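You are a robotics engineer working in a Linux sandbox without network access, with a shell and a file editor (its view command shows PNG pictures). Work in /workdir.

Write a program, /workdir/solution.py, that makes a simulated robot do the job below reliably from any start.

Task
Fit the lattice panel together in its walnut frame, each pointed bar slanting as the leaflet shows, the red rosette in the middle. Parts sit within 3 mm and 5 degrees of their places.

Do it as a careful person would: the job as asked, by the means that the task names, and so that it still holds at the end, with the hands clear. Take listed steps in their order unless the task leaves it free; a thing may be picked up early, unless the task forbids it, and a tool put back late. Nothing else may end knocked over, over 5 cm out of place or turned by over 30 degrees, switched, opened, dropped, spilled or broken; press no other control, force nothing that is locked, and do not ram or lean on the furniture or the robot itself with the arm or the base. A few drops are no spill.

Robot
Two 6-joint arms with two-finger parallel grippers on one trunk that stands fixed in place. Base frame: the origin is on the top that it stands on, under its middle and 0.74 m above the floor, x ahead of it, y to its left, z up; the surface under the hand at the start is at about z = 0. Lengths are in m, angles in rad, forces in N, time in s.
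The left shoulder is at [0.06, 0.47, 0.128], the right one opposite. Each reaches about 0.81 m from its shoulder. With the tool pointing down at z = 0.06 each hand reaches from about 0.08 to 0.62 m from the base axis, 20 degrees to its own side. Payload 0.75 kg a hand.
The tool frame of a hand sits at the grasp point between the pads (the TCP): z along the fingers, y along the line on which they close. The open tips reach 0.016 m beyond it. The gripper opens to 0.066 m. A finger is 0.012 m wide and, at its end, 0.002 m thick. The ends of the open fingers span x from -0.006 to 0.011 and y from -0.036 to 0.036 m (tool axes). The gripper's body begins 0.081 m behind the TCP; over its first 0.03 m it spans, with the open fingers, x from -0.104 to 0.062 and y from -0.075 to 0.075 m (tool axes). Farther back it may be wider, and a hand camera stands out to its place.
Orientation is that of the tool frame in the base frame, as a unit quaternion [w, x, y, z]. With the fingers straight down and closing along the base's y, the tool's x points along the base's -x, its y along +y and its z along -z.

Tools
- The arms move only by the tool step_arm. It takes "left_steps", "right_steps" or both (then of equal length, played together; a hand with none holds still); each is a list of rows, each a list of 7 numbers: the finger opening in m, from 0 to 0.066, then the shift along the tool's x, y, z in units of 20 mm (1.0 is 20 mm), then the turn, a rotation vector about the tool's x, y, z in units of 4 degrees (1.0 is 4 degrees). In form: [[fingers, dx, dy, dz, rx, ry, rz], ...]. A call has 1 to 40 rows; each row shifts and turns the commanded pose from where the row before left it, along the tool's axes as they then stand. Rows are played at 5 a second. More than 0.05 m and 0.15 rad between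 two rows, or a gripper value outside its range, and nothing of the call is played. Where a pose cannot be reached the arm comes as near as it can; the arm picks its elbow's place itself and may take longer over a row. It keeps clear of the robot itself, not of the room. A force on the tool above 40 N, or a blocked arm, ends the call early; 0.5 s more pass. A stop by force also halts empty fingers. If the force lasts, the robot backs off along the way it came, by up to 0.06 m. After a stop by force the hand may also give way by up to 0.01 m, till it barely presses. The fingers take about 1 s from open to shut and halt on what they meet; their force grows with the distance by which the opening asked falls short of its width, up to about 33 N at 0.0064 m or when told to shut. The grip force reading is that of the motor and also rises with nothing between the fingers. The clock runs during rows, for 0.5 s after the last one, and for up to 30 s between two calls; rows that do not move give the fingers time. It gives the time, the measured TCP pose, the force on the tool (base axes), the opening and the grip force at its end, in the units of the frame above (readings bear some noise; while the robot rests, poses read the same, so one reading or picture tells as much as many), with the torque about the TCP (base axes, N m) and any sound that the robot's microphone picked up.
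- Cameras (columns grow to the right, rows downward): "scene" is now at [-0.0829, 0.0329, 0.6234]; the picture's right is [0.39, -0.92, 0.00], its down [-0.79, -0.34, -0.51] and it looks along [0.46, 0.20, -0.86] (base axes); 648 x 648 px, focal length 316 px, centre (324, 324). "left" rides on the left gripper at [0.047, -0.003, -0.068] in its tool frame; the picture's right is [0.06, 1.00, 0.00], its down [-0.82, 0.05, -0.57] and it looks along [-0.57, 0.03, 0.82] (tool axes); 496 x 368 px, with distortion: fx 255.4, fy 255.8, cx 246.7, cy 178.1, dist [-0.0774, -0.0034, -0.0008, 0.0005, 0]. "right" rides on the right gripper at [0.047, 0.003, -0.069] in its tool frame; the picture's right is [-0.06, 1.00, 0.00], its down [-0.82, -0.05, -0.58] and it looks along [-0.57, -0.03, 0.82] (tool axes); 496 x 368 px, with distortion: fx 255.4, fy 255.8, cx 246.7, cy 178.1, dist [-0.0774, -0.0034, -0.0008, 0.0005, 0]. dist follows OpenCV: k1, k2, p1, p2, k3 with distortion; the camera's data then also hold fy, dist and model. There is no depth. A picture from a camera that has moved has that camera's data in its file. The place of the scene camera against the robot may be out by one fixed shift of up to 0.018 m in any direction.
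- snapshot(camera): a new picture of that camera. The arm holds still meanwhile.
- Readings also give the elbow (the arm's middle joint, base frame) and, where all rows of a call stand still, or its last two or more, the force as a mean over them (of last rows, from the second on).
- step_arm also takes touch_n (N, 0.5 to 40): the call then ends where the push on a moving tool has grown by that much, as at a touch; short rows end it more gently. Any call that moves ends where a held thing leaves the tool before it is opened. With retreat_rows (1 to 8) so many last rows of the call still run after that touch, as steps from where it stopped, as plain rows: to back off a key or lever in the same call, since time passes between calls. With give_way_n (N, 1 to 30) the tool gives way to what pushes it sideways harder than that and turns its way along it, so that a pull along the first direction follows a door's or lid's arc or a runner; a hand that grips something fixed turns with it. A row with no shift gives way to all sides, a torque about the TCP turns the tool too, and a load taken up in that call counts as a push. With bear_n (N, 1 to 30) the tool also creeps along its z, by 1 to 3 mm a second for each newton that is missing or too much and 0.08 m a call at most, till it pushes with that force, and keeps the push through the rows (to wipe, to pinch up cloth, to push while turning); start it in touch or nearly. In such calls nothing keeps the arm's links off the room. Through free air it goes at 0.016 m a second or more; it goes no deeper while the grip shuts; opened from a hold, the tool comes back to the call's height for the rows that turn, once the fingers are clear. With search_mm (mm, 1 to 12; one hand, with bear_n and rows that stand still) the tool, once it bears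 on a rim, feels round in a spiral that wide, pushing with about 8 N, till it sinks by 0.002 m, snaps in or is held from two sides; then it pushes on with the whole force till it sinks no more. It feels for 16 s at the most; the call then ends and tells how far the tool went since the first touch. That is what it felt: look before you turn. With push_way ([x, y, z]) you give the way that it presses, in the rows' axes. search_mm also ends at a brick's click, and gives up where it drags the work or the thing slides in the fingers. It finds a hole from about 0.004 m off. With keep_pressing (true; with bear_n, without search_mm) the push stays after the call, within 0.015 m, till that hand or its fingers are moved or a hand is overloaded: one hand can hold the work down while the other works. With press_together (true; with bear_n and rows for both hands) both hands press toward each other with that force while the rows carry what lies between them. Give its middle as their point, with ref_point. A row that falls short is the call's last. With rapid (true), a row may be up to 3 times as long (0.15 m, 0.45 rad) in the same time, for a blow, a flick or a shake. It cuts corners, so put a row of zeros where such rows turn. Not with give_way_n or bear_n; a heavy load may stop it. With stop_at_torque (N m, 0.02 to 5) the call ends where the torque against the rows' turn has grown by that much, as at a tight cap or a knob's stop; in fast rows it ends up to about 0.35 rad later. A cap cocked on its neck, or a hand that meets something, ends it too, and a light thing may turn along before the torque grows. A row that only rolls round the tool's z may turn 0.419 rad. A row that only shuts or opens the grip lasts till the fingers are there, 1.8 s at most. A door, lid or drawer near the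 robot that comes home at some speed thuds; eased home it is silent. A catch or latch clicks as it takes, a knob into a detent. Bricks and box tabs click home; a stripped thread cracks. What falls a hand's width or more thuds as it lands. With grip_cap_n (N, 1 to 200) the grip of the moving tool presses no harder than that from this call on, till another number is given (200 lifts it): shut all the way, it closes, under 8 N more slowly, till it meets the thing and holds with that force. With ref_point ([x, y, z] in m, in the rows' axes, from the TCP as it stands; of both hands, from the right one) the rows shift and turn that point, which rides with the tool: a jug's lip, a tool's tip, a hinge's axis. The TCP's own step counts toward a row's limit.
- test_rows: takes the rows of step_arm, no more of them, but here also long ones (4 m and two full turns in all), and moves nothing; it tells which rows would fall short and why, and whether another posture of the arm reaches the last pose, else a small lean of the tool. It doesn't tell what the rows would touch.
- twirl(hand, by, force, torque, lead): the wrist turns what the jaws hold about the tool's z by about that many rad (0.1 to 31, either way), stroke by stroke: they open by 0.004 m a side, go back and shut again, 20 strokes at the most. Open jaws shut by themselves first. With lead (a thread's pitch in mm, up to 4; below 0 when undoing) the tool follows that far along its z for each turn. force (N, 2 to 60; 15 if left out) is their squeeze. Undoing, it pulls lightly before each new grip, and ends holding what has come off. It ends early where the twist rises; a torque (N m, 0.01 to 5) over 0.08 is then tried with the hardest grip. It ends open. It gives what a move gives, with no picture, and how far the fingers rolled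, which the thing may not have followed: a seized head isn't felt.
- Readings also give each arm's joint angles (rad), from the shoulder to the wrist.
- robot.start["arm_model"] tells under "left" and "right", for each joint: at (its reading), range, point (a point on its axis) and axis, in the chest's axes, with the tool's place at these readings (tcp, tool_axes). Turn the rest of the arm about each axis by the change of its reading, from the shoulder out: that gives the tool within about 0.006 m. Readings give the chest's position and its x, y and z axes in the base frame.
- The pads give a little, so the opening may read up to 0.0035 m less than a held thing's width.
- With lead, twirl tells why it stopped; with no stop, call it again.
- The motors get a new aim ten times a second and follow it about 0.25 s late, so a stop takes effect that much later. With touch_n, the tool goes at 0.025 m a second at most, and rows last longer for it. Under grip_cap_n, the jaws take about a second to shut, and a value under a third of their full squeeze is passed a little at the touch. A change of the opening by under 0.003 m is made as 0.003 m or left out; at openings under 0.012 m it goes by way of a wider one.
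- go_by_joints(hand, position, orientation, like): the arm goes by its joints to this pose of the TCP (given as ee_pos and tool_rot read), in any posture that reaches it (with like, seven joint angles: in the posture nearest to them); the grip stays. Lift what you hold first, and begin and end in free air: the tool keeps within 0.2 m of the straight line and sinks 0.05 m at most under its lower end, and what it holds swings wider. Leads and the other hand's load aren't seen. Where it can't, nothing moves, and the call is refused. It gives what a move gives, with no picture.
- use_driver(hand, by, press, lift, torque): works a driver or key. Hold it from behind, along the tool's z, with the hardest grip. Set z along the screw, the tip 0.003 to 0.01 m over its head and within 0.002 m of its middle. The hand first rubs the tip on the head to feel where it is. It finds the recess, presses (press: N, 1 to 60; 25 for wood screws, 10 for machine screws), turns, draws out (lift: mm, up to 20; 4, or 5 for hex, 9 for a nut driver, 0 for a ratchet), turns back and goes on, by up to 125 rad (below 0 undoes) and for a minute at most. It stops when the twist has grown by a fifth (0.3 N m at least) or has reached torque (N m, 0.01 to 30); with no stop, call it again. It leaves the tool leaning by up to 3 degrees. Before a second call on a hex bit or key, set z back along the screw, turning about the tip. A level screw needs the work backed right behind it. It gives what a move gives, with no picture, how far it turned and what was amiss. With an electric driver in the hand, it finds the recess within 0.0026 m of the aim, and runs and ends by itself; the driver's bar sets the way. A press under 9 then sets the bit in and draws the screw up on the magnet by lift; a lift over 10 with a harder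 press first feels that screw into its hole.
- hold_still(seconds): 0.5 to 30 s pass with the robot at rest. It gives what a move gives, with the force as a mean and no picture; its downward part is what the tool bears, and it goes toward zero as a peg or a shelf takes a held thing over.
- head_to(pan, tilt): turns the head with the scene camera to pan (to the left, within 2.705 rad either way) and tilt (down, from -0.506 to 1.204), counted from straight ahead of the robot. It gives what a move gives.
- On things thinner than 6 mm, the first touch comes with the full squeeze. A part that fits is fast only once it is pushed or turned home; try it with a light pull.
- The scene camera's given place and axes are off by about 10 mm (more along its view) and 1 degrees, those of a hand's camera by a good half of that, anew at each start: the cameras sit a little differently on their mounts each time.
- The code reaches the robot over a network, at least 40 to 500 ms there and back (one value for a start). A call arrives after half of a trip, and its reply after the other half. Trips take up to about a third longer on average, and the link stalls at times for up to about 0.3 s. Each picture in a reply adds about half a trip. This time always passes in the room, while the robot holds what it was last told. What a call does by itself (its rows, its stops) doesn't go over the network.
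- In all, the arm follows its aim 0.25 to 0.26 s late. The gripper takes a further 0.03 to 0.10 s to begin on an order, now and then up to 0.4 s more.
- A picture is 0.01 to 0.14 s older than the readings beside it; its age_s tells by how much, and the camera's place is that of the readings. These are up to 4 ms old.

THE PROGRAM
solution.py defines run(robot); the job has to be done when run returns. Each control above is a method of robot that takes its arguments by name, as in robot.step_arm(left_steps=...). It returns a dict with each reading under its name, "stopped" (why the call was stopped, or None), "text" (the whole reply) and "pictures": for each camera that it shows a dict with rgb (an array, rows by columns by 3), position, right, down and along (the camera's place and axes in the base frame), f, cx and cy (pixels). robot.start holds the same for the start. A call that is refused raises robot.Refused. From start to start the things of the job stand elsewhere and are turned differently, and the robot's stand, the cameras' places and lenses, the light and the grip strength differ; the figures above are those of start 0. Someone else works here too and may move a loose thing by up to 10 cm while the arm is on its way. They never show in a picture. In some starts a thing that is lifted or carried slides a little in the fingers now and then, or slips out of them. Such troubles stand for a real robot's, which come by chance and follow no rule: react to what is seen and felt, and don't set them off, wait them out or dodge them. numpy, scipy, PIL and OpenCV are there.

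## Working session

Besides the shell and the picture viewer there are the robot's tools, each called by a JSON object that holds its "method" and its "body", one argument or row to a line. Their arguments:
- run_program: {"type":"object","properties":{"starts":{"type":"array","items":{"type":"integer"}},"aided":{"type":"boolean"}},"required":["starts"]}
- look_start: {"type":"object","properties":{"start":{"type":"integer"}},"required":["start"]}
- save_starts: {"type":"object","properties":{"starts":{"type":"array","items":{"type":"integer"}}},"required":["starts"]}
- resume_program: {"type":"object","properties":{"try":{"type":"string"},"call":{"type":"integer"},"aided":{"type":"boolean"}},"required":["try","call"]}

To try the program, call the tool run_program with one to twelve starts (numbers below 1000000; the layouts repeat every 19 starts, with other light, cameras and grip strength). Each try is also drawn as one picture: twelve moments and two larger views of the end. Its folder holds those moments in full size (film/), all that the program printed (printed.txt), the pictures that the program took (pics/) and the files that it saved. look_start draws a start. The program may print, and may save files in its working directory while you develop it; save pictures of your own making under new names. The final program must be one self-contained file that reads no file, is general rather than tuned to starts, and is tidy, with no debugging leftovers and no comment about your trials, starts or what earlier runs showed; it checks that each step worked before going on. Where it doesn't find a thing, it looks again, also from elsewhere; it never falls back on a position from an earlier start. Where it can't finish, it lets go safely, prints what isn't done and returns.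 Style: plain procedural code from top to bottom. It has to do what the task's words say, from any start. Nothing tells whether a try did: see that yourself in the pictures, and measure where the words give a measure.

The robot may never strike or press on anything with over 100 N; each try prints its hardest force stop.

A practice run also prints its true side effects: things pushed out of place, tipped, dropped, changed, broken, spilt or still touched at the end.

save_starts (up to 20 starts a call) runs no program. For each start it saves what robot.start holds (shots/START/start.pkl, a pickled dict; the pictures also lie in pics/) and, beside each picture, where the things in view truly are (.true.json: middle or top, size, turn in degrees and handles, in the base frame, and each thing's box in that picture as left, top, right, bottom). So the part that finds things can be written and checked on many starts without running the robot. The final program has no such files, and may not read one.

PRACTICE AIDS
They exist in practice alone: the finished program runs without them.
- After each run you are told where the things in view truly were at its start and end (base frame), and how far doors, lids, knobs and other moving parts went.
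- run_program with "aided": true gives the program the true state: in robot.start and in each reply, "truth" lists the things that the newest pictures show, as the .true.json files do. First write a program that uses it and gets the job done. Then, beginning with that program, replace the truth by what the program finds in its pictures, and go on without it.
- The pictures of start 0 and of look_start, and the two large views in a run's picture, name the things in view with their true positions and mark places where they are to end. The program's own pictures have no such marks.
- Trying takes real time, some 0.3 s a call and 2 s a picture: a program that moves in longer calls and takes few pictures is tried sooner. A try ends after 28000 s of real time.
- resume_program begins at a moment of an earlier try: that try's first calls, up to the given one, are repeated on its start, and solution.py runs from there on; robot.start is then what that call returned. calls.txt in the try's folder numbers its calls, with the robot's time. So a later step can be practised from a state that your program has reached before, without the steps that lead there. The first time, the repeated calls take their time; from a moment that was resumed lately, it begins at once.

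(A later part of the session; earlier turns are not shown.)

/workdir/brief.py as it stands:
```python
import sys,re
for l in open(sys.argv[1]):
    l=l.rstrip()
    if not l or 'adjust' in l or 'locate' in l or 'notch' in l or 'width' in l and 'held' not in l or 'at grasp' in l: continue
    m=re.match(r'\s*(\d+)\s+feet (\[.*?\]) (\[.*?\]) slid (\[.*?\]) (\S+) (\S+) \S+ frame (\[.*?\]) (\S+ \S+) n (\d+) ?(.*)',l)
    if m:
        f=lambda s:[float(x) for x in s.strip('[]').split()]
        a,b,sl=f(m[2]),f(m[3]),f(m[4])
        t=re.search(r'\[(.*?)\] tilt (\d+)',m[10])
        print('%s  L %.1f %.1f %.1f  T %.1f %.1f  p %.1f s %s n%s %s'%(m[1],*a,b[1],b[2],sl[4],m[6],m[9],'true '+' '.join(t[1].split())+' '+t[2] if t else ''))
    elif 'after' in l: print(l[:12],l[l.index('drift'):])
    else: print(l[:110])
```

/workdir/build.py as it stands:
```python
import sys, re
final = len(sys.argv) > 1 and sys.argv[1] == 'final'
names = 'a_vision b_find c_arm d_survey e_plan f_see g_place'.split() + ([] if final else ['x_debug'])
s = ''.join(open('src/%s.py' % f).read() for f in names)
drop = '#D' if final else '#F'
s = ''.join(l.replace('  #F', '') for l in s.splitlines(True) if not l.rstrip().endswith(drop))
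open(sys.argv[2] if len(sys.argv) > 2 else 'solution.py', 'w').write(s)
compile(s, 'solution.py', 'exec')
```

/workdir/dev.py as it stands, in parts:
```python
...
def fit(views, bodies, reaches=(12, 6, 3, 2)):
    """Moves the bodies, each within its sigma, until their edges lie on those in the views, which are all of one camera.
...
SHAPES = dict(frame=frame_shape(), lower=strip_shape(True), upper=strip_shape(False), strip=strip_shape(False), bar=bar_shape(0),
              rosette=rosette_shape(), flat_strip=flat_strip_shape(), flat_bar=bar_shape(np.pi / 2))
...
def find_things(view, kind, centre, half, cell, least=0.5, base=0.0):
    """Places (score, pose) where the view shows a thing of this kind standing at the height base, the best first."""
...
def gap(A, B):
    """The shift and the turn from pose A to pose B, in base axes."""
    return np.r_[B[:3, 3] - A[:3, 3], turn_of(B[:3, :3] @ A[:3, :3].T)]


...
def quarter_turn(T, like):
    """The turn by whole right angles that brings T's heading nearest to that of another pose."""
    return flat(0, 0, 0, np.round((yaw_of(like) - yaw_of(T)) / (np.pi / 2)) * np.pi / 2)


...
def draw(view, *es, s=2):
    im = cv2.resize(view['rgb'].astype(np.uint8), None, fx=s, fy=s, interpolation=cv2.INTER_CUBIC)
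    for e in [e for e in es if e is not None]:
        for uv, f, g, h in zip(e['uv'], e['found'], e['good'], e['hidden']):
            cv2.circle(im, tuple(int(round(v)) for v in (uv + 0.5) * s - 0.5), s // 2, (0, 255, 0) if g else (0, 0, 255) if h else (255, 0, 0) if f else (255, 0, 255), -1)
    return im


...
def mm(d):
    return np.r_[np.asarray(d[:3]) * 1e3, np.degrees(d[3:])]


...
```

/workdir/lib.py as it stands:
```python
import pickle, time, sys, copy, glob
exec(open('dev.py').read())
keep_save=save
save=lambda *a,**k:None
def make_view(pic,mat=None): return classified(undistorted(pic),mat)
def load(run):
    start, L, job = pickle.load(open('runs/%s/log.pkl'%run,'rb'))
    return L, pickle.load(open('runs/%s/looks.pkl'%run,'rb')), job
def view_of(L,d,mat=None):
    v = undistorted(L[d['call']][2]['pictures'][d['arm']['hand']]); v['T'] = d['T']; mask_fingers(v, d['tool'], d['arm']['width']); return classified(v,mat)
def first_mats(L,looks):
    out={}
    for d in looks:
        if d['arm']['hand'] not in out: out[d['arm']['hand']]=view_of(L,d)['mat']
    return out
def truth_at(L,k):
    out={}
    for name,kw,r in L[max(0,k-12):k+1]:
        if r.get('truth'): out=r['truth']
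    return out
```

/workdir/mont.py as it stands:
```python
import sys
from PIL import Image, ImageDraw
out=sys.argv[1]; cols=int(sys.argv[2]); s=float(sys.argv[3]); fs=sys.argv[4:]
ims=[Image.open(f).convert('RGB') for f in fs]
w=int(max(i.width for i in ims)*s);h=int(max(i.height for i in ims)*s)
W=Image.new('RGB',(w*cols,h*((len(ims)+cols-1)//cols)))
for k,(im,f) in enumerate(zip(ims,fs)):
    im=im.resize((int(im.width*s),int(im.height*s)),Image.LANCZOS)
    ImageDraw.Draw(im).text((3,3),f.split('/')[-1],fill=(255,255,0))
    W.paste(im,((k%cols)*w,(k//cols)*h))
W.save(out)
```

```bash
cd /workdir; python3 brief.py runs/023_start407/notes.txt | cut -c1-200 | head -150
```

```text
  98 shifts [array([ 0.2,  0.1, -0.2, -0. , -0. , -0. ]), array([-0. , -0.1, -0. ,  0. ,  0. , -0. ]), array([
  98 slants [ 3.4  3.6 -3.5 -3.6 -0.3 -3.5 -3.4  3.4  3.1]
  98 stock ['strip', 'strip', 'strip', 'strip', 'bar', 'bar', 'bar', 'bar', 'bar', 'bar', 'bar', 'bar', 'roset
  98 move strip [338.5 342.5   9. ] -> [32.  0.] left pitch 0 cost 0.5 direct 0.5
 111 move strip [341.5 300.5   9. ] -> [32.  0.] left pitch 0 cost 0.0 direct 0.0
 114 move strip [446.5 390.5   9. ] -> [-32.   0.] left pitch 0 cost 0.0 direct 0.0
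 128 held slid [-1.  -0.5  0.7 -0.3  0.2 -0. ] 0.90 0.90 40 width 7.0
135  L -0.7 -1.5 41.8  T -1.9 51.9  p -0.0 s 0.94 n6 true -0.4 -1.9 47.7 3
 135   hover
138  L -2.1 0.0 23.8  T 0.7 34.8  p -0.0 s 0.95 n7 true -1.3 0.1 29.7 3
 138   lead
146  L -2.5 -0.4 10.7  T 0.1 28.5  p -0.0 s 0.98 n8 true -1.3 0.1 19.7 5
 146   home
148  L -0.0 -0.6 10.3  T 0.1 22.5  p -0.0 s 0.98 n9 true 0.7 0. 16.7 3
 148   trail
157  L -0.7 -0.3 2.7  T -0.0 9.9  p -0.0 s 0.99 n10 true -0.3 0.1 6.7 2
 157   down
160  L 0.3 -0.2 1.9  T -0.8 3.1  p -0.0 s 0.99 n11 true 0.7 0. 2.7 0
162  L -0.7 0.0 -1.8  T -0.3 -0.1  p -0.0 s 0.98 n12 true -0.3 0.1 -0.3 0
 162   release [-1.8 -0.1]
 168   after drift [0.2 0.2]
 168 move strip [314.5 231.5   9. ] -> [32.  0.] left pitch 0 cost 0.2 direct 0.2
 183 held slid [-0.  -0.1  0.  -0.4 -0.  -0.2] 0.88 0.88 32 width 7.0
 187 STOP stopped in row 2 (left hand): the held thing left the tool; the commanded pose is now the measured o
 187 LOST 0.0
 200 survey [350.3  56.3] ['strip', 'strip', 'strip', 'bar', 'bar', 'bar', 'bar', 'bar', 'bar', 'bar', 'bar', 
 223 inspect - 0.98/45/-1.3 - - - - - - - - . - -
 228 inspect - 0.97/51/-1.3 - - - - - - - - - - .
 233 inspect - 0.99/53/-1.7 - - - - - - - - - - -
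 233 fallen strip [494.6 -80.6  26.5] yaw 91 lean [ 8.  -3.9] support 0.60 met 18 n 20 true [314.  60.  15.] y
 233 search 0 [('strip', 323, 231, 9), ('strip', 341, 300, 9), ('strip', 338, 342, 9)] [0, 1, 0, 0, 0, 0, 0, 0
 233 move strip [323.5 231.5   9. ] -> [32.  0.] left pitch 0 cost 0.0 direct 0.0
 269 held slid [ 1.   0.2 -0.2  0.1  0.1 -0.6] 0.87 0.87 37 width 7.0
276  L -2.8 2.0 38.6  T 1.4 50.3  p 0.1 s 0.88 n26 true -2.6 1.1 44.7 3
 276   hover
278  L -3.0 -0.5 24.5  T 0.7 36.0  p -0.1 s 0.90 n27 true -2.7 0.1 30.7 3
 278   lead
286  L -1.3 0.2 7.8  T 0.4 25.4  p -0.1 s 0.92 n28 true -0.6 1. 16.7 5
 286   home
289  L -0.1 -0.1 9.3  T 0.2 22.5  p -0.0 s 0.96 n29 true 1.3 -0.1 15.7 4
 289   trail
297  L -2.5 -0.7 6.7  T -2.4 16.8  p -0.0 s 0.94 n30 true -1.2 -1. 11.7 3
 297   home
300  L -0.0 0.2 10.6  T -0.8 23.4  p -0.0 s 0.95 n31 true 0.9 -0.1 17.7 4
 300   trail
309  L -1.1 -0.2 4.1  T -0.3 13.3  p 0.2 s 0.96 n32 true -0.1 -0. 8.7 3
 309   down
312  L 0.2 -0.5 3.0  T -0.4 3.9  p -0.0 s 0.97 n33 true 0.9 -0.1 3.7 0
314  L -0.4 -0.6 0.0  T -0.8 0.8  p -0.0 s 0.97 n34 true -0.1 -0. 0.7 0
 314   release [0.  0.8]
 321   after drift [3.  1.9]
 321 move strip [338.5 342.5   9. ] -> [  0. -32.] left pitch 0 cost 0.2 direct 0.2
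 337 held slid [ 0.5 -0.7 -3.3 -0.2 -2.7  0. ] 0.62 0.69 17 width 7.0
343  L -2.6 -3.5 33.8  T -2.2 50.7  p 1.3 s 0.84 n39 true -1. -1.9 44.7 174
 343   hover
345  L -1.8 -0.1 22.6  T -1.7 34.2  p 0.2 s 0.81 n40 true -0.9 0.1 30.7 175
 345   lead
353  L -4.4 0.1 6.5  T -0.1 28.3  p 1.3 s 0.93 n41 true -1.8 1.1 17.7 174
 353   home
356  L -0.1 -0.3 7.5  T -0.9 18.6  p -0.2 s 0.92 n42 true 1.1 -0. 13.7 177
 356   trail
365  L -0.2 -0.5 2.3  T -0.3 9.9  p 0.3 s 0.95 n43 true 1.1 -1. 6.7 178
 365   down
367  L -1.1 0.0 2.7  T -0.2 3.4  p 0.2 s 0.85 n44 true -0.9 0.1 3.7 180
370  L -0.9 -0.3 -1.4  T -0.3 -0.4  p 0.3 s 0.87 n45 true -0.9 0.1 -0.3 180
 370   release [-1.4 -0.4]
 377   after drift [1.7 2.8]
 377 move strip [341.5 300.5   9. ] -> [ 0. 32.] left pitch 0 cost 0.0 direct 0.0
 391 held slid [ 2.5 -1.7 -9.1 -0.  -5.8  0.7] 0.61 0.71 18 width 7.0
397  L 0.5 -4.6 34.6  T -5.9 42.0  p -0.8 s 0.90 n50 true -0.2 -3. 47.7 171
 397   hover
399  L -3.0 -0.3 25.4  T -2.2 34.1  p -1.0 s 0.85 n51 true -3.1 1.1 40.7 170
 399   lead
407  L -3.6 -1.8 7.0  T -1.9 25.3  p 0.2 s 0.76 n52 true -2.1 0.1 26.7 167
 407   home
410  L -2.9 -1.8 8.1  T -2.6 18.9  p -0.8 s 0.86 n53 true -2.1 1.1 25.7 169
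414  L -2.8 -1.8 8.9  T -1.8 20.7  p -0.1 s 0.83 n54 true -2.1 1.1 27.7 168
 414   trail
422  L -3.2 -2.1 1.5  T -2.8 10.5  p 0.7 s 0.84 n55 true -3.6 1.1 17.7 170
 422   down
425  L -3.9 -1.7 1.7  T 2.0 6.0  p 1.3 s 0.87 n56 true -4.5 3.2 14.7 172
428  L -3.9 -0.7 1.5  T 0.5 7.4  p 1.5 s 0.85 n57 true -4.6 2.2 13.7 172
431  L -4.2 0.5 0.4  T -1.0 9.3  p 2.1 s 0.69 n58 true -3.6 2.1 14.7 171
435  L -4.4 0.5 -0.2  T -0.7 13.5  p 3.5 s 0.78 n59 true -3.6 2.1 14.7 171
 435   release [-0.2 13.5]
 441   after drift [-6.2  0.6]
 441 move rosette [383.5 468.5  13. ] -> [0. 0.] left pitch 0 cost 0.0 direct 0.0
 457 held slid [-0.1 -0.4 -0.3  0.4 -0.9  0. ] 0.94 0.94 91 width 53.2
464  L 0.4 0.3 40.6  T 0.0 45.8  p -0.8 s 0.90 n64 true 2.1 -0.8 43.7 9
 464   hover
467  L -3.0 3.4 22.2  T 3.3 29.9  p 1.9 s 0.95 n65 true -1.3 1.5 25.7 11
470  L -0.9 -0.1 22.7  T -0.1 29.4  p 0.1 s 0.97 n66 true 0.7 -0.7 26.7 9
472  L -2.0 -0.2 22.8  T -0.2 29.5  p 0.0 s 0.97 n67 true -0.1 -1.4 26.7 9
 472   lead
475  L -0.6 1.3 7.5  T 1.0 12.8  p -1.8 s 0.87 n68 true 0. 0. 10.7 9
 475   home
481  L -3.4 1.7 8.8  T 1.6 20.6  p -0.4 s 0.90 n69 true 0. 0. 14.7 19
484  L -1.6 -0.2 7.9  T -0.0 20.0  p 0.1 s 0.90 n70 true 2.8 -1.6 13.7 19
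 484   trail
497  L -0.4 -0.3 1.0  T 0.0 3.6  p 0.1 s 0.87 n71 true 0.7 0.7 2.7 5
 497   down
500  L 0.8 -0.6 5.2  T -0.6 5.3  p 0.1 s 0.87 n72 true 0.7 -0.7 5.7 1
503  L 0.7 -0.6 2.6  T -0.6 2.5  p -0.1 s 0.87 n73 true 0.7 -0.7 2.7 1
 503   release [2.6 2.5]
 509   after drift [-4.1 -2.1]
 509 move bar [182. 141.   9.] -> [64. 64.] left pitch 0 cost 0.1 direct 0.1
 523 held slid [-0.1 -0.3 -0.6 -1.   0.1 -0.1] 0.77 0.77 23 width 7.0
529  L -2.7 -0.6 38.8  T -0.4 47.0  p -0.2 s 0.80 n78 true -1.2 -0.8 42.7 7
 529   hover
532  L -4.1 1.0 26.0  T 1.8 37.2  p 0.1 s 0.77 n79 true -2.5 2.1 31.7 8
 532   lead
536  L -8.9 3.6 10.3  T 2.6 35.4  p 11.2 s 0.81 n80 true -3.2 2.9 20.7 22
 536   home
542  L -4.7 2.0 17.0  T 2.6 31.8  p 1.6 s 0.81 n81 true -1.8 1.4 23.7 16
 542   RETRY
546  L -8.2 1.9 44.8  T 2.0 62.1  p 1.2 s 0.78 n82 true -3.9 2.2 52.7 17
 546   hover
549  L -5.7 0.6 24.8  T 0.7 36.4  p 0.5 s 0.73 n83 true -3.3 0.1 29.7 12
551  L -4.9 0.1 24.6  T 0.2 34.6  p 0.2 s 0.75 n84 true -3.3 0.1 28.7 10
554  L -2.2 -0.0 22.6  T 0.1 31.6  p 0.4 s 0.73 n85 true -0.5 -0.1 26.7 9
 554   lead
558  L -2.9 -0.1 7.8  T -0.1 17.2  p 0.0 s 0.83 n86 true -1.2 -0.8 12.7 10
 558   home
 561 NO PANEL 0.50 48
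 561 NOT SEEN slid [-0.1 -0.  -0.   0.  -0.3 -0. ] 0.75 0.75 25
 561   RETRY
565  L -0.5 0.1 40.4  T -0.3 52.0  p -0.2 s 0.75 n89 true 1.7 0.5 45.7 12
 565   hover
569  L -1.9 -1.1 23.5  T -1.3 33.7  p 0.2 s 0.75 n90 true -0.5 -0.1 28.7 10
 569   lead
573  L -3.9 -0.2 9.0  T -0.2 18.5  p 0.2 s 0.76 n91 true -1.9 -0. 13.7 10
 573   home
 576 NO PANEL 0.43 39*
 576 NOT SEEN slid [ 0.3 -0.3 -1.   0.1  1.4  0.1] 0.68 0.75 27
 576   RETRY
580  L -0.1 0.4 40.5  T -0.4 54.6  p -0.0 s 0.81 n94 true 2.4 1.2 47.7 12
 580   hover
583  L -3.1 -0.5 21.8  T -0.1 31.7  p -0.2 s 0.82 n95 true -1.2 0.6 27.7 9
 583   lead
587  L -2.8 0.0 9.8  T 0.4 19.1  p 0.1 s 0.78 n96 true -1.2 0.6 14.7 8
 587   home
590  L 0.5 0.1 11.2  T 0.4 21.0  p -1.1 s 0.77 n97 true 3.1 0.4 15.7 10
 590   trail
599  L -0.6 0.3 1.4  T 0.4 8.2  p 0.3 s 0.76 n98 true -0.7 -0.2 4.7 7
 599   down
603  L -1.2 1.4 2.2  T 1.1 2.8  p 0.3 s 0.68 n99 true -2. 1.3 2.7 3
606  L -1.2 0.3 1.7  T 0.5 1.9  p -0.1 s 0.80 n100 true -2.1 -0.1 1.7 2
 606   release [1.7 1.9]
 613   after drift [-4.9 -1.1]
 613 move bar [ 263. -249.    9.] -> [-64. -64.] right pitch 0 cost 0.5 direct 0.5
```

View /workdir/runs/023_start407/film.png

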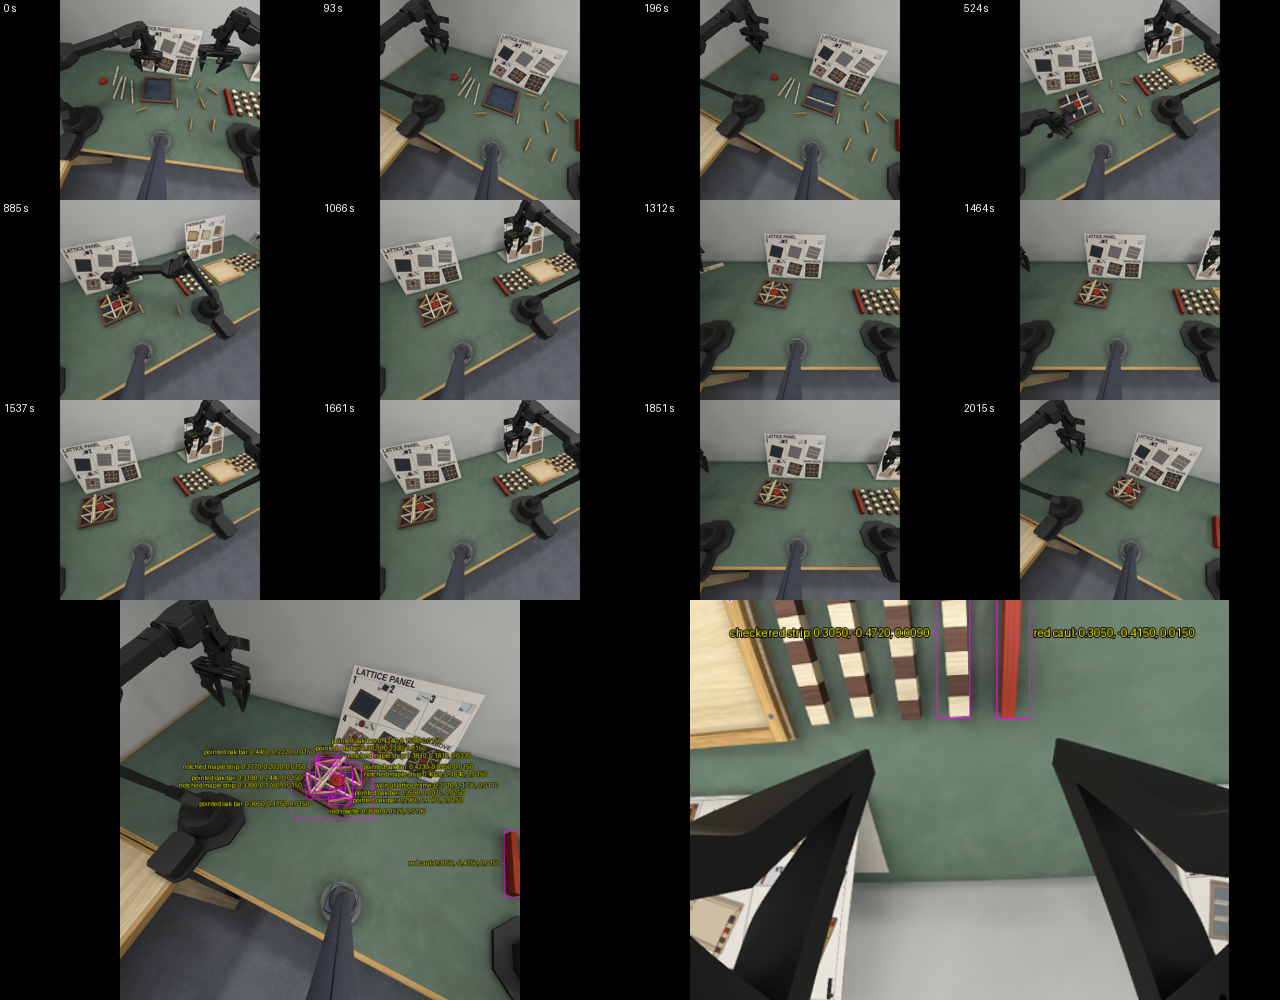

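```bash
cd /workdir; sed -n '/^ 321 move/,/^ 441 move/p' runs/023_start407/notes.txt | cut -c1-220; ls runs/023_start407 | grep -E '^d0(3[5-9]|4|5|6[0-2])'
```

```text
 321 move strip [338.5 342.5   9. ] -> [  0. -32.] left pitch 0 cost 0.2 direct 0.2
 326 locate strip [-0.3 -1.2 -1.1  0.9 -0.1 -0.8] support 0.99 met 50
 326 notch 0.00 0.81 [180]
 330 locate upper [-0.6 -0.4 -0.2  0.3  0.1  0.1] support 0.98 met 33
 333 at grasp [-1.2  0.  -1.   0.1  0.1 -0.1] [0.0, -0.9, 0.8]
 335 width 7.0
 337 held slid [ 0.5 -0.7 -3.3 -0.2 -2.7  0. ] 0.62 0.69 17 width 7.0
 343    feet [-2.6 -3.5 33.8] [-1.9 -2.2 50.7] slid [ 0.2  0.   1.6  0.   1.3 -0. ] 0.84 0.84 19 frame [-0.3 -0.1  0.3 -0. ] 0.94 110 n 39 true [-1.  -1.9 44.7] tilt 174
 343   hover
 345    feet [-1.8 -0.1 22.6] [-1.5 -1.7 34.2] slid [ 0.   0.   0.3  0.   0.2 -0. ] 0.81 0.81 18 frame [ 0.   0.1  0.1 -0. ] 0.94 83 n 40 true [-0.9  0.1 30.7] tilt 175
 345   lead
 353    feet [-4.4  0.1  6.5] [-3.2 -0.1 28.3] slid [ 0.1  0.1  1.6  0.   1.3 -0.1] 0.93 0.93 21 frame [-0.4  0.4  0.1 -0.2] 0.90 76 n 41 true [-1.8  1.1 17.7] tilt 174
 353   home
 356    feet [-0.1 -0.3  7.5] [ 0.2 -0.9 18.6] slid [ 0.   0.1 -0.2  0.  -0.2 -0.1] 0.92 0.92 17 frame [-0.3  0.2 -0.4 -0.2] 0.93 80 n 42 true [ 1.1 -0.  13.7] tilt 177
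 356   trail
 365    feet [-0.2 -0.5  2.3] [-0.  -0.3  9.9] slid [ 0.  -0.1  0.3  0.   0.3  0.1] 0.95 0.95 17 frame [-0.  -0.5  0.2  0.1] 0.87 70 n 43 true [ 1.1 -1.   6.7] tilt 178
 365   down
 367    feet [-1.1  0.   2.7] [-1.1 -0.2  3.4] slid [-0.1 -0.   0.2  0.   0.2  0. ] 0.85 0.85 20 frame [-0.4  0.5 -0.2 -0.2] 0.93 74 n 44 true [-0.9  0.1  3.7] tilt 180
 370    feet [-0.9 -0.3 -1.4] [-0.9 -0.3 -0.4] slid [ 0.1 -0.   0.4  0.   0.3 -0. ] 0.87 0.87 15 frame [-0.2  0.1  0.3 -0. ] 0.91 75 n 45 true [-0.9  0.1 -0.3] tilt 180
 370   release [-1.4 -0.4]
 377   after ok 0.96/23/-1.0 drift [1.7 2.8]
 377 move strip [341.5 300.5   9. ] -> [ 0. 32.] left pitch 0 cost 0.0 direct 0.0
 381 locate strip [-2.6 -1.3 -1.2  0.7  0.1 -1. ] support 0.99 met 51
 381 notch 0.00 0.90 [180]
 384 locate upper [-0.1 -0.1 -0.3  0.3  0.1  0.1] support 0.99 met 32
 388 at grasp [-0.7 -1.  -1.4  0.1  0.2 -0. ] [-0.2, -1.6, 2.4]
 389 width 7.0
 391 held slid [ 2.5 -1.7 -9.1 -0.  -5.8  0.7] 0.61 0.71 18 width 7.0
 397    feet [ 0.5 -4.6 34.6] [ 0.6 -5.9 42. ] slid [ 0.3 -0.1 -1.   0.  -0.8  0.1] 0.90 0.90 17 frame [ 0.4 -0.1 -0.1 -0. ] 0.91 121 n 50 true [-0.2 -3.  47.7] tilt 171
 397   hover
 399    feet [-3.  -0.3 25.4] [-2.8 -2.2 34.1] slid [ 0.2 -0.6 -1.4 -0.  -1.   0.5] 0.79 0.85 21 frame [-0.   0.1  0.2 -0. ] 0.94 121 n 51 true [-3.1  1.1 40.7] tilt 170
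 399   lead
 407    feet [-3.6 -1.8  7. ] [-2.7 -1.9 25.3] slid [-0.1 -0.   0.2  0.   0.2  0. ] 0.76 0.76 17 frame [-0.1 -0.3 -0.2  0. ] 0.88 94 n 52 true [-2.1  0.1 26.7] tilt 167
 407   home
 410    feet [-2.9 -1.8  8.1] [-2.6 -2.6 18.9] slid [ 0.1 -0.4 -1.8  0.  -0.8  0.2] 0.78 0.86 21 frame [-1.4  0.   0.1  0.2] 0.91 95 n 53 true [-2.1  1.1 25.7] tilt 169
 414    feet [-2.8 -1.8  8.9] [-2.4 -1.8 20.7] slid [-0.  -0.  -0.1  0.  -0.1  0. ] 0.83 0.83 20 frame [-1.6  0.1 -0.   0.2] 0.90 97 n 54 true [-2.1  1.1 27.7] tilt 168
 414   trail
 422    feet [-3.2 -2.1  1.5] [-3.  -2.8 10.5] slid [-0.1 -0.1  0.8  0.   0.7  0.1] 0.84 0.84 19 frame [-3.1 -0.7 -0.3 -0.2] 0.84 72 n 55 true [-3.6  1.1 17.7] tilt 170
 422   down
 425    feet [-3.9 -1.7  1.7] [-3.8  2.   6. ] slid [-0.3  0.2  1.6  0.   1.3 -0.1] 0.87 0.87 20 frame [-2.2  0.8  0.4  0.9] 0.94 90 n 56 true [-4.5  3.2 14.7] tilt 172
 428    feet [-3.9 -0.7  1.5] [-3.9  0.5  7.4] slid [ 0.1  0.6  2.7  0.   1.5 -0.4] 0.79 0.85 18 frame [ 0.4 -0.  -0.   0.1] 0.87 83 n 57 true [-4.6  2.2 13.7] tilt 172
 431    feet [-4.2  0.5  0.4] [-4.  -1.   9.3] slid [-0.3 -0.1  2.5  0.   2.1  0.2] 0.69 0.69 16 frame [-0.3 -0.2 -0.4  0. ] 0.89 82 n 58 true [-3.6  2.1 14.7] tilt 171
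 435    feet [-4.4  0.5 -0.2] [-3.9 -0.7 13.5] slid [-0.2 -0.2  4.6  0.1  3.5  0.2] 0.63 0.78 20 frame [-0.2 -2.   0.   0.2] 0.85 80 n 59 true [-3.6  2.1 14.7] tilt 171
 435   release [-0.2 13.5]
 441   after ok 0.77/26/-2.5 drift [-6.2  0.6]
 441 move rosette [383.5 468.5  13. ] -> [0. 0.] left pitch 0 cost 0.0 direct 0.0
d035_after.jpg
d036_locate.jpg
d037_locate.jpg
d038_held.jpg
d039_watch.jpg
d040_watch.jpg
d041_watch.jpg
d042_watch.jpg
d043_watch.jpg
d044_watch.jpg
d045_watch.jpg
d046_after.jpg
d047_locate.jpg
d048_locate.jpg
d049_held.jpg
d050_watch.jpg
d051_watch.jpg
d052_watch.jpg
d053_watch.jpg
d054_watch.jpg
d055_watch.jpg
d056_watch.jpg
d057_watch.jpg
d058_watch.jpg
d059_watch.jpg
d060_after.jpg
d061_locate.jpg
d062_locate.jpg
```

```bash
cd /workdir; python3 brief.py runs/023_start407/notes.txt | cut -c1-200 | grep -v -E '^\s*[0-9]+ +(L |hover|lead|home|trail|down)' | sed -n '40,140p'
```

```text
 561 NOT SEEN slid [-0.1 -0.  -0.   0.  -0.3 -0. ] 0.75 0.75 25
 561   RETRY
 576 NO PANEL 0.43 39*
 576 NOT SEEN slid [ 0.3 -0.3 -1.   0.1  1.4  0.1] 0.68 0.75 27
 576   RETRY
 606   release [1.7 1.9]
 613   after drift [-4.9 -1.1]
 613 move bar [ 263. -249.    9.] -> [-64. -64.] right pitch 0 cost 0.5 direct 0.5
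 630 held slid [-0.2  0.2  0.8 -0.  -0.   0.2] 0.96 0.96 31 width 7.0
 662   release [-1.2  0.6]
 668   after drift [-5.6 -4. ]
 668 move bar [ 377. -330.    9.] -> [  0. -64.] right pitch 0 cost 0.9 direct 0.9
 683 held slid [-0.8  0.2  1.2  0.   0.7 -0.1] 0.92 0.92 30 width 7.0
 720   release [-1.4  0.2]
 727   after drift [-5.8 -3.4]
 727 move bar [ 413. -228.    9.] -> [-64.   0.] right pitch 23 cost 2.1 direct 2.1
 740 held slid [ 1.9  0.2 -1.   0.2  0.3 -0. ] 0.93 0.93 36 width 7.0
 774   release [ 0.7 -0.3]
 781   after drift [-7.5 -5.9]
 781 move bar [ 119. -165.    9.] -> [-64.  64.] right pitch 23 cost 2.6 direct 2.6
 796 held slid [1.  0.2 0.4 0.3 0.3 0.1] 0.92 0.92 36 width 7.0
 827   release [-0.7 -0.2]
 834   after drift [-6.6 -5. ]
 834 move bar [ 461. -126.    9.] -> [ 64. -64.] right pitch 12 cost 3.1 direct 3.1
 850 held slid [1.1 0.2 0.8 0.4 0.3 0. ] 0.92 0.92 35 width 7.0
 881   release [0.2 0.1]
 887   after drift [-5.6 -4.3]
 887 move bar [248. -84.   9.] -> [64.  0.] left pitch 12 cost 3.0 direct 3.0
 906 BLOCKED [-1.3  2.  -3.9  0.6  0.2  0. ]
 908 move bar [ 128. -297.    9.] -> [ 0. 64.] right pitch 33 cost 5.8 direct 5.8
 929 held slid [ 1.3  0.1  0.2 -0.5 -0.7  0.4] 0.97 0.97 38 width 7.0
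 968   release [-0.5  0.1]
 974   after drift [-3.4  1.1]
 974 move bar [248.4 -83.4   9.9] -> [64.  0.] left pitch 0 cost 8.8 direct 8.8
 998 held slid [ 2.5 -0.5 -5.  -0.1 -0.8 -0.3] 0.76 0.87 22 width 7.0
1029   release [-0.2  0. ]
1035   after drift [-3.7  0.2]
1040 inspect 0.91/42/-1.7 0.90/28/-1.6 0.84/36/5.6 0.90/18/-2.0 0.81/35/-2.7 0.86/17/-5.7 0.91/23/-2.1 0.93/19
1046 inspect 0.90/34/-1.6 0.93/42/-1.3 0.84/36/7.9 0.82/17/-1.6 0.77/37/-2.1 0.95/19/-2.1 0.82/8/-2.1 0.98/17/
1051 inspect 0.84/30/-1.7 0.94/42/-1.8 0.43/22/2.0 0.93/32/-1.4 0.93/37/-2.2 0.69/17/-0.6 0.96/17/-1.3 0.89/14
1066 survey [346.3  56.3] []
1087 inspect 0.84/47/-1.5 0.73/33/-1.5 0.89/36/6.8 0.88/21/-1.6 0.79/38/-2.1 0.82/18/-4.1 0.69/26/-1.8 0.87/17
1093 inspect 0.78/41/-1.7 0.82/46/-1.2 0.81/36/8.2 0.83/18/-1.6 0.79/37/-1.9 0.90/18/-1.8 0.68/10/-2.8 0.95/17
1098 inspect 0.76/33/-1.7 0.82/47/-1.7 0.51/26/2.5 0.92/31/-1.4 0.91/37/-2.1 0.61/21/-0.7 0.86/19/-1.3 0.89/13
1098 fallen strip [349.4  88.7  26.6] yaw 3 lean [ 0.  -3.1] support 0.92 met 99 n 191 true [346.  93.  26.] y
1098 search 0 [('strip', 349, 88, 26)] [1, 1, 0, 1, 1, 1, 1, 1, 1, 1, 1, 1, 1]
1098 move strip [349.4  88.7  26.6] -> [ 0. 32.] left pitch 0 cost 12.0 direct 12.0
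1139 held slid [ 0.3 -1.3 -7.6 -0.1 -4.9  0.5] 0.62 0.79 20 width 7.0
1174   release [-0.2  7.1]
1181   after drift [-2.5 -2.4]
1188 inspect 0.88/42/-1.6 0.88/29/-1.6 - 0.89/19/-1.8 0.75/37/-2.4 0.93/15/-4.3 0.74/26/-1.0 0.92/20/-1.8 0.97
1193 inspect 0.87/35/-1.6 0.92/42/-1.4 - 0.80/17/-1.6 0.79/37/-1.5 0.95/17/-2.0 0.63/12/-1.3 0.95/16/-1.2 0.92
1199 inspect 0.81/31/-1.6 0.96/42/-1.3 0.46/24/0.3 0.93/31/-1.3 0.89/37/-2.2 0.68/17/-0.6 0.97/16/-1.2 0.88/14
1213 survey [350.3  56.3] []
1234 inspect 0.80/47/-1.6 0.72/34/-1.6 - 0.89/19/-1.7 0.76/37/-2.4 0.95/17/-4.4 0.70/28/-0.6 0.90/20/-1.8 0.97
1240 inspect 0.79/40/-1.5 0.86/45/-1.3 - 0.80/17/-1.6 0.60/48/-1.4 0.98/18/-1.7 0.68/12/-1.2 0.97/17/-1.2 0.86
1246 inspect 0.75/32/-1.6 0.83/47/-1.2 0.47/23/-0.1 0.92/31/-1.3 0.89/37/-2.0 0.58/21/-0.7 0.88/17/-1.3 0.90/1
1246 fallen strip [345.2  85.1  26.7] yaw 1 lean [-1.2 -6.6] support 0.92 met 99 n 213 true [342.  89.  26.] y
1246 search 0 [('strip', 345, 85, 26)] [1, 1, 0, 1, 1, 1, 1, 1, 1, 1, 1, 1, 1]
1246 move strip [345.2  85.1  26.7] -> [ 0. 32.] left pitch 0 cost 12.4 direct 12.4
1292 held slid [ 0.6 -0.8 -9.7  0.1 -7.4  0.2] 0.52 0.79 21 width 7.0
1300 NO PANEL 0.05 10
1300 NOT SEEN slid [  2.8  -0.1 -18.8  -0.1 -16.   -0.1] 0.31 0.81 17
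1314 survey [378.3 164.3] []
1345   RETRY
1417   back [ 25.3 107.6]
1420 NO PANEL 0.17 25
1420 NOT SEEN slid [ 0.1 -0.1 -0.2 -0.  -0.2  0. ] 0.72 0.72 29
1425 NO PANEL 0.25 47
1425 NOT SEEN slid [-0.1 -0.  -0.3 -0.  -0.2  0. ] 0.72 0.72 29
1425   release [ 8.5 11.4]
1432   after drift [ 26.  108.9]
1438 inspect 0.78/26/-1.6 0.72/28/-1.7 0.97/23/-3.6 - - 0.88/17/-3.6 0.43/14/-2.9 0.98/18/-1.0 0.93/10/-1.1 0.
1445 inspect 0.81/34/-1.7 0.81/39/-3.1 0.90/27/-1.6 - - 0.91/19/-1.3 0.68/13/-2.3 0.96/17/-1.0 0.94/22/-1.8 0.
1452 inspect 0.80/28/-1.5 0.86/42/-1.4 0.43/18/-1.8 - - 0.95/16/-1.2 0.74/17/-1.4 . 0.93/18/-1.2 0.87/14/-1.8 
1466 survey [378.3 164.3] []
1488 inspect 0.72/28/-1.5 0.57/36/-1.7 0.96/26/-3.5 - - 0.89/17/-3.5 0.51/18/-2.1 0.96/22/-1.0 0.92/11/-0.8 0.
1493 inspect 0.65/44/-1.7 0.77/45/-2.2 0.91/28/-1.5 - - 0.90/19/-1.1 0.79/16/-1.7 0.97/21/-0.7 0.94/22/-1.7 0.
1499 inspect 0.64/37/-1.4 0.75/47/-1.3 - - - 0.95/16/-1.2 0.76/20/-1.3 . 0.92/16/-1.7 0.86/18/-2.1 0.91/20/-1.
1499 fallen flat_strip [485.   77.7  40.6] yaw -93 lean [-33.4   0.1] support 0.58 met 34 n 246 true [402. 164
1499 search 0 [] [1, 1, 1, 0, 0, 1, 1, 1, 1, 1, 1, 0, 1]
1537 survey [378.3 164.3] []
1559 inspect 0.72/27/-1.6 0.57/35/-1.7 0.96/26/-3.5 - - 0.89/17/-3.5 0.52/18/-2.2 0.96/23/-0.9 0.93/11/-0.7 0.
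1564 inspect 0.65/45/-1.5 0.77/45/-2.5 0.91/28/-1.5 - - 0.92/19/-1.1 0.78/19/-1.7 0.98/20/-0.7 0.93/22/-1.6 0.
1570 inspect 0.65/37/-1.4 0.76/48/-1.2 - - - 0.94/16/-1.2 0.76/19/-1.4 . 0.92/17/-1.5 0.82/17/-3.2 0.91/20/-1.
1570 fallen flat_strip [486.   75.4  40.2] yaw -95 lean [-33.7  -1. ] support 0.62 met 39 n 252 true [402. 164
1570 search 1 [] [1, 1, 1, 0, 0, 1, 1, 1, 1, 1, 1, 0, 1]
1660 survey [378.3 164.3] []
1696 inspect 0.72/28/-1.6 0.56/35/-1.5 0.96/25/-3.5 - - 0.89/17/-3.5 0.53/17/-2.2 0.96/22/-1.0 0.93/11/-0.3 0.
1702 inspect 0.65/45/-1.6 0.77/45/-2.4 0.89/28/-1.5 - - 0.91/19/-1.1 0.80/17/-1.7 0.97/21/-0.7 0.93/22/-1.6 0.
1707 inspect 0.66/37/-1.4 0.76/47/-1.2 - - - 0.95/16/-1.2 0.73/19/-1.3 . 0.93/20/-1.2 0.85/16/-3.6 0.92/20/-1.
1707 fallen strip [447.8 164.7  32.6] yaw -11 lean [-0.2  0.3] support 0.59 met 62 n 258 true [402. 164.  15.]
1707 search 2 [('strip', 611, -203, 9), ('strip', 599, -233, 9), ('strip', 632, 246, 9), ('strip', 614, 273, 9
1707 move strip [614.5 273.5   9. ] -> [  0. -32.] left pitch -12 cost 10.4 direct 10.4
1745 move strip [ 599.5 -233.5    9. ] -> [  0. -32.] right pitch -12 cost 10.8 direct inf
1772 fallen strip [ 626.5 -197.8   15.5] yaw -3 lean [40.2 -0.3] support 0.53 met 50 n 265 true [402. 164.  15
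1854 survey [378.3 164.3] []
1890 inspect 0.73/28/-1.6 0.53/35/-1.7 0.94/27/-3.6 - - 0.89/17/-3.5 0.50/17/-2.2 0.95/23/-1.0 0.94/12/-0.4 0.
1895 inspect 0.65/44/-1.7 0.77/45/-2.7 0.88/29/-1.5 - - 0.90/19/-1.2 0.81/18/-1.7 0.96/20/-0.7 0.93/22/-1.7 0.
1901 inspect 0.64/37/-1.4 0.76/47/-1.3 - - - 0.95/17/-1.2 0.74/19/-1.3 . 0.90/17/-1.2 0.83/13/-3.7 0.92/20/-1.
1901 fallen strip [447.8 164.7  32.5] yaw -11 lean [-0.1  0.3] support 0.58 met 63 n 270 true [402. 164.  15.]
```

```bash
cd /workdir; R=runs/023_start407; python3 mont.py v/m407.png 3 0.55 $R/d048_locate.jpg $R/d049_held.jpg $R/d050_watch.jpg $R/d053_watch.jpg $R/d059_watch.jpg $R/d060_after.jpg
```

```text
(no output)
```

View /workdir/v/m407.png

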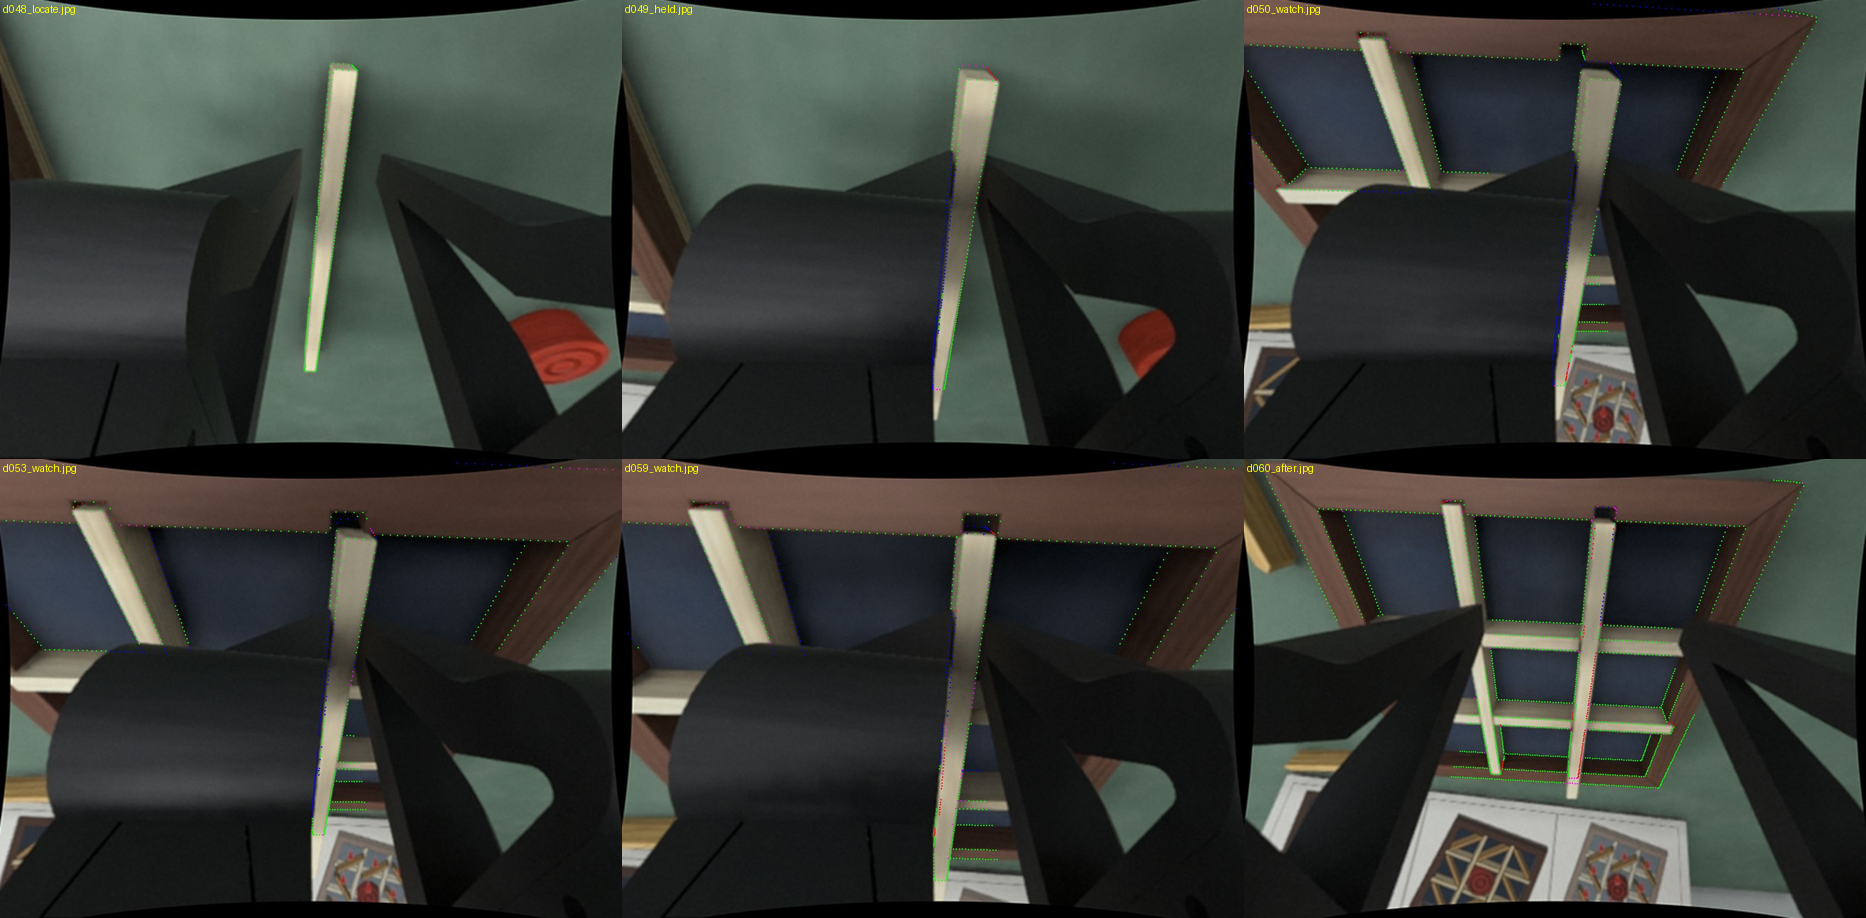

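```bash
cd /workdir; python3 build.py dbg dev.py; cat > t50.py <<'E'
exec(open('lib.py').read())
L,looks,job=load('023_start406')
mats=first_mats(L,looks)
n=0
ims=[]
for d in looks:
    if d['caller']!='calibrate': continue
    n+=1
    if not (18<=n<=31): continue
    v=view_of(L,d,mats[d['arm']['hand']])
    F=d['job']['frame']
    found=find_things(v,'frame',F[:2,3],0.07,0.003,0.25)
    if not found: print(n,'none'); continue
    T=found[0][1]
    body = dict(shape=SHAPES['frame'], T=T, sigma=np.r_[0.02, 0.02, 0.012, 0.04, 0.04, 0.06])
    span = v['f'] * 0.012 / np.linalg.norm(v['T'][:3, 3] - T[:3, 3])
    e=fit([v], [body], [max(2, round(span * k)) for k in (1.5, 1, 0.5, 0.25, 0, 0)])
    print(n,d['arm']['hand'],d['time'],'%.2f %.0f'%(body['support'],body['met']),mm(gap(F,body['T']@quarter_turn(body['T'],F))), mm(d['arm']['errors'][6:]), np.degrees(d['arm']['errors'][:6]), np.degrees(d['arm']['read']))
    cv2.imwrite('v/c%02d.jpg'%n,draw(v,e)[...,::-1])
E
python3 t50.py
```

```text
18 right 105.7 0.97 146 [ -7.  -11.6   2.8   2.2   1.3   1.6] [-8.9 -3.9  2.8 -0.1  0.2  0.2] [-1.   0.2  0.2  0.7 -0.3 -1.8] [66.8 37.4 59.  -0.8 83.1 48.4]
19 right 108.4 0.99 130 [-1.3 -0.2  0.3  0.6 -0.1  0.4] [ 12.7 -12.   -3.1  -1.8  -0.6  -0.6] [-1.9  0.7  0.1  0.9  0.7 -0.1] [71.5 30.4 59.2 -1.1 88.4 40.4]
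20 left 125.0 0.99 124 [-13.1 -12.7  -3.9  -3.9   2.9   2.9] [0. 0. 0. 0. 0. 0.] [0. 0. 0. 0. 0. 0.] [53.7  4.6 97.3 -0.8 78.1  0.9]
21 left 128.7 0.97 144 [-5.  -5.1  1.3 -0.7  0.2 -0. ] [ 0.2  2.3 -5.6  0.1  0.4  0.3] [ 0.  -0.1 -0.  -4.2  1.5 -0.3] [ 43.4  19.9  89.8   4.2  69.2 -71.1]
22 left 131.5 1.00 120 [-0.1  1.8 -0.1 -0.1 -0.   0. ] [-0.9 -0.7 -9.6  0.4 -0.1 -0. ] [-0.   0.  -0.  -4.8  1.  -0.7] [  39.5   31.8   58.8    4.8   88.5 -103.7]
23 left 136.5 0.98 163 [-1.  -1.9  0.4 -0.   0.2 -0. ] [ -3.3  -0.9 -10.6   0.5  -0.   -0. ] [ 0.   0.1 -0.  -4.7  1.   1.2] [51.9 17.6 95.   4.4 66.6 16.3]
24 left 139.9 0.99 154 [0.2 0.3 0.6 0.2 0.1 0.1] [ -0.9   0.8 -12.1   0.3   0.    0. ] [-0.   0.2  0.4 -4.7  0.5 -0.2] [62.5 13.4 86.5  4.6 78.8 73.7]
25 left 142.9 0.96 121 [-0.3  0.   0.3 -0.1  0.2 -0. ] [ -0.7   0.4 -11.7   0.3   0.    0. ] [-0.   0.2  0.3 -4.7  0.6 -0.3] [ 62.   32.2  68.7   4.7  78.1 102.2]
26 left 148.1 0.97 122 [-0.4 -0.7 -0.1 -0.1  0.  -0. ] [ -0.6   0.3 -11.6   0.3   0.    0. ] [-0.   0.2  0.4 -4.7  0.5 -0.3] [ 51.8  -3.6 119.1   5.   63.2 -16.9]
27 right 156.6 0.63 81 [-11.    3.5   7.7  -0.6  -1.1  -1.2] [-0. -0. -0.  0.  0. -0.] [ 0. -0. -0.  0.  0.  0.] [62.1 29.4 60.4 -1.5 90.2  0.6]
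28 right 160.0 0.96 137 [ -6.4 -11.6   1.9   2.3   1.3   1.5] [-8.8 -4.1  3.3 -0.1  0.2  0.2] [-0.9  0.2  0.2  0.8 -0.4 -1.6] [67.1 38.4 58.2 -0.7 83.6 48.4]
29 right 162.8 0.99 154 [-1.  -0.6  0.3  0.5 -0.1  0.4] [ 11.9 -10.4  -3.1  -1.7  -0.6  -0.5] [-1.6  0.8  0.2  0.7  0.6  0.4] [71.6 31.6 57.3 -1.  89.4 40.3]
30 right 166.4 0.91 142 [  0.7 -15.7   1.6   2.    0.6   0. ] [11.8 -7.5 -5.9 -1.6 -0.5 -0.5] [-1.6  1.1  0.4  0.6  0.2  0.2] [ 61.9  37.2  60.3  -0.7  81.  -24.5]
31 left 183.6 1.00 123 [-13.2 -12.7  -3.7  -3.9   2.9   2.8] [0. 0. 0. 0. 0. 0.] [0. 0. 0. 0. 0. 0.] [53.8  4.7 96.8 -1.  78.3  1.3]
```

```bash
cd /workdir; python3 mont.py v/m406.png 2 0.7 v/c27.jpg v/c28.jpg v/c29.jpg v/c30.jpg
```

```text
(no output)
```

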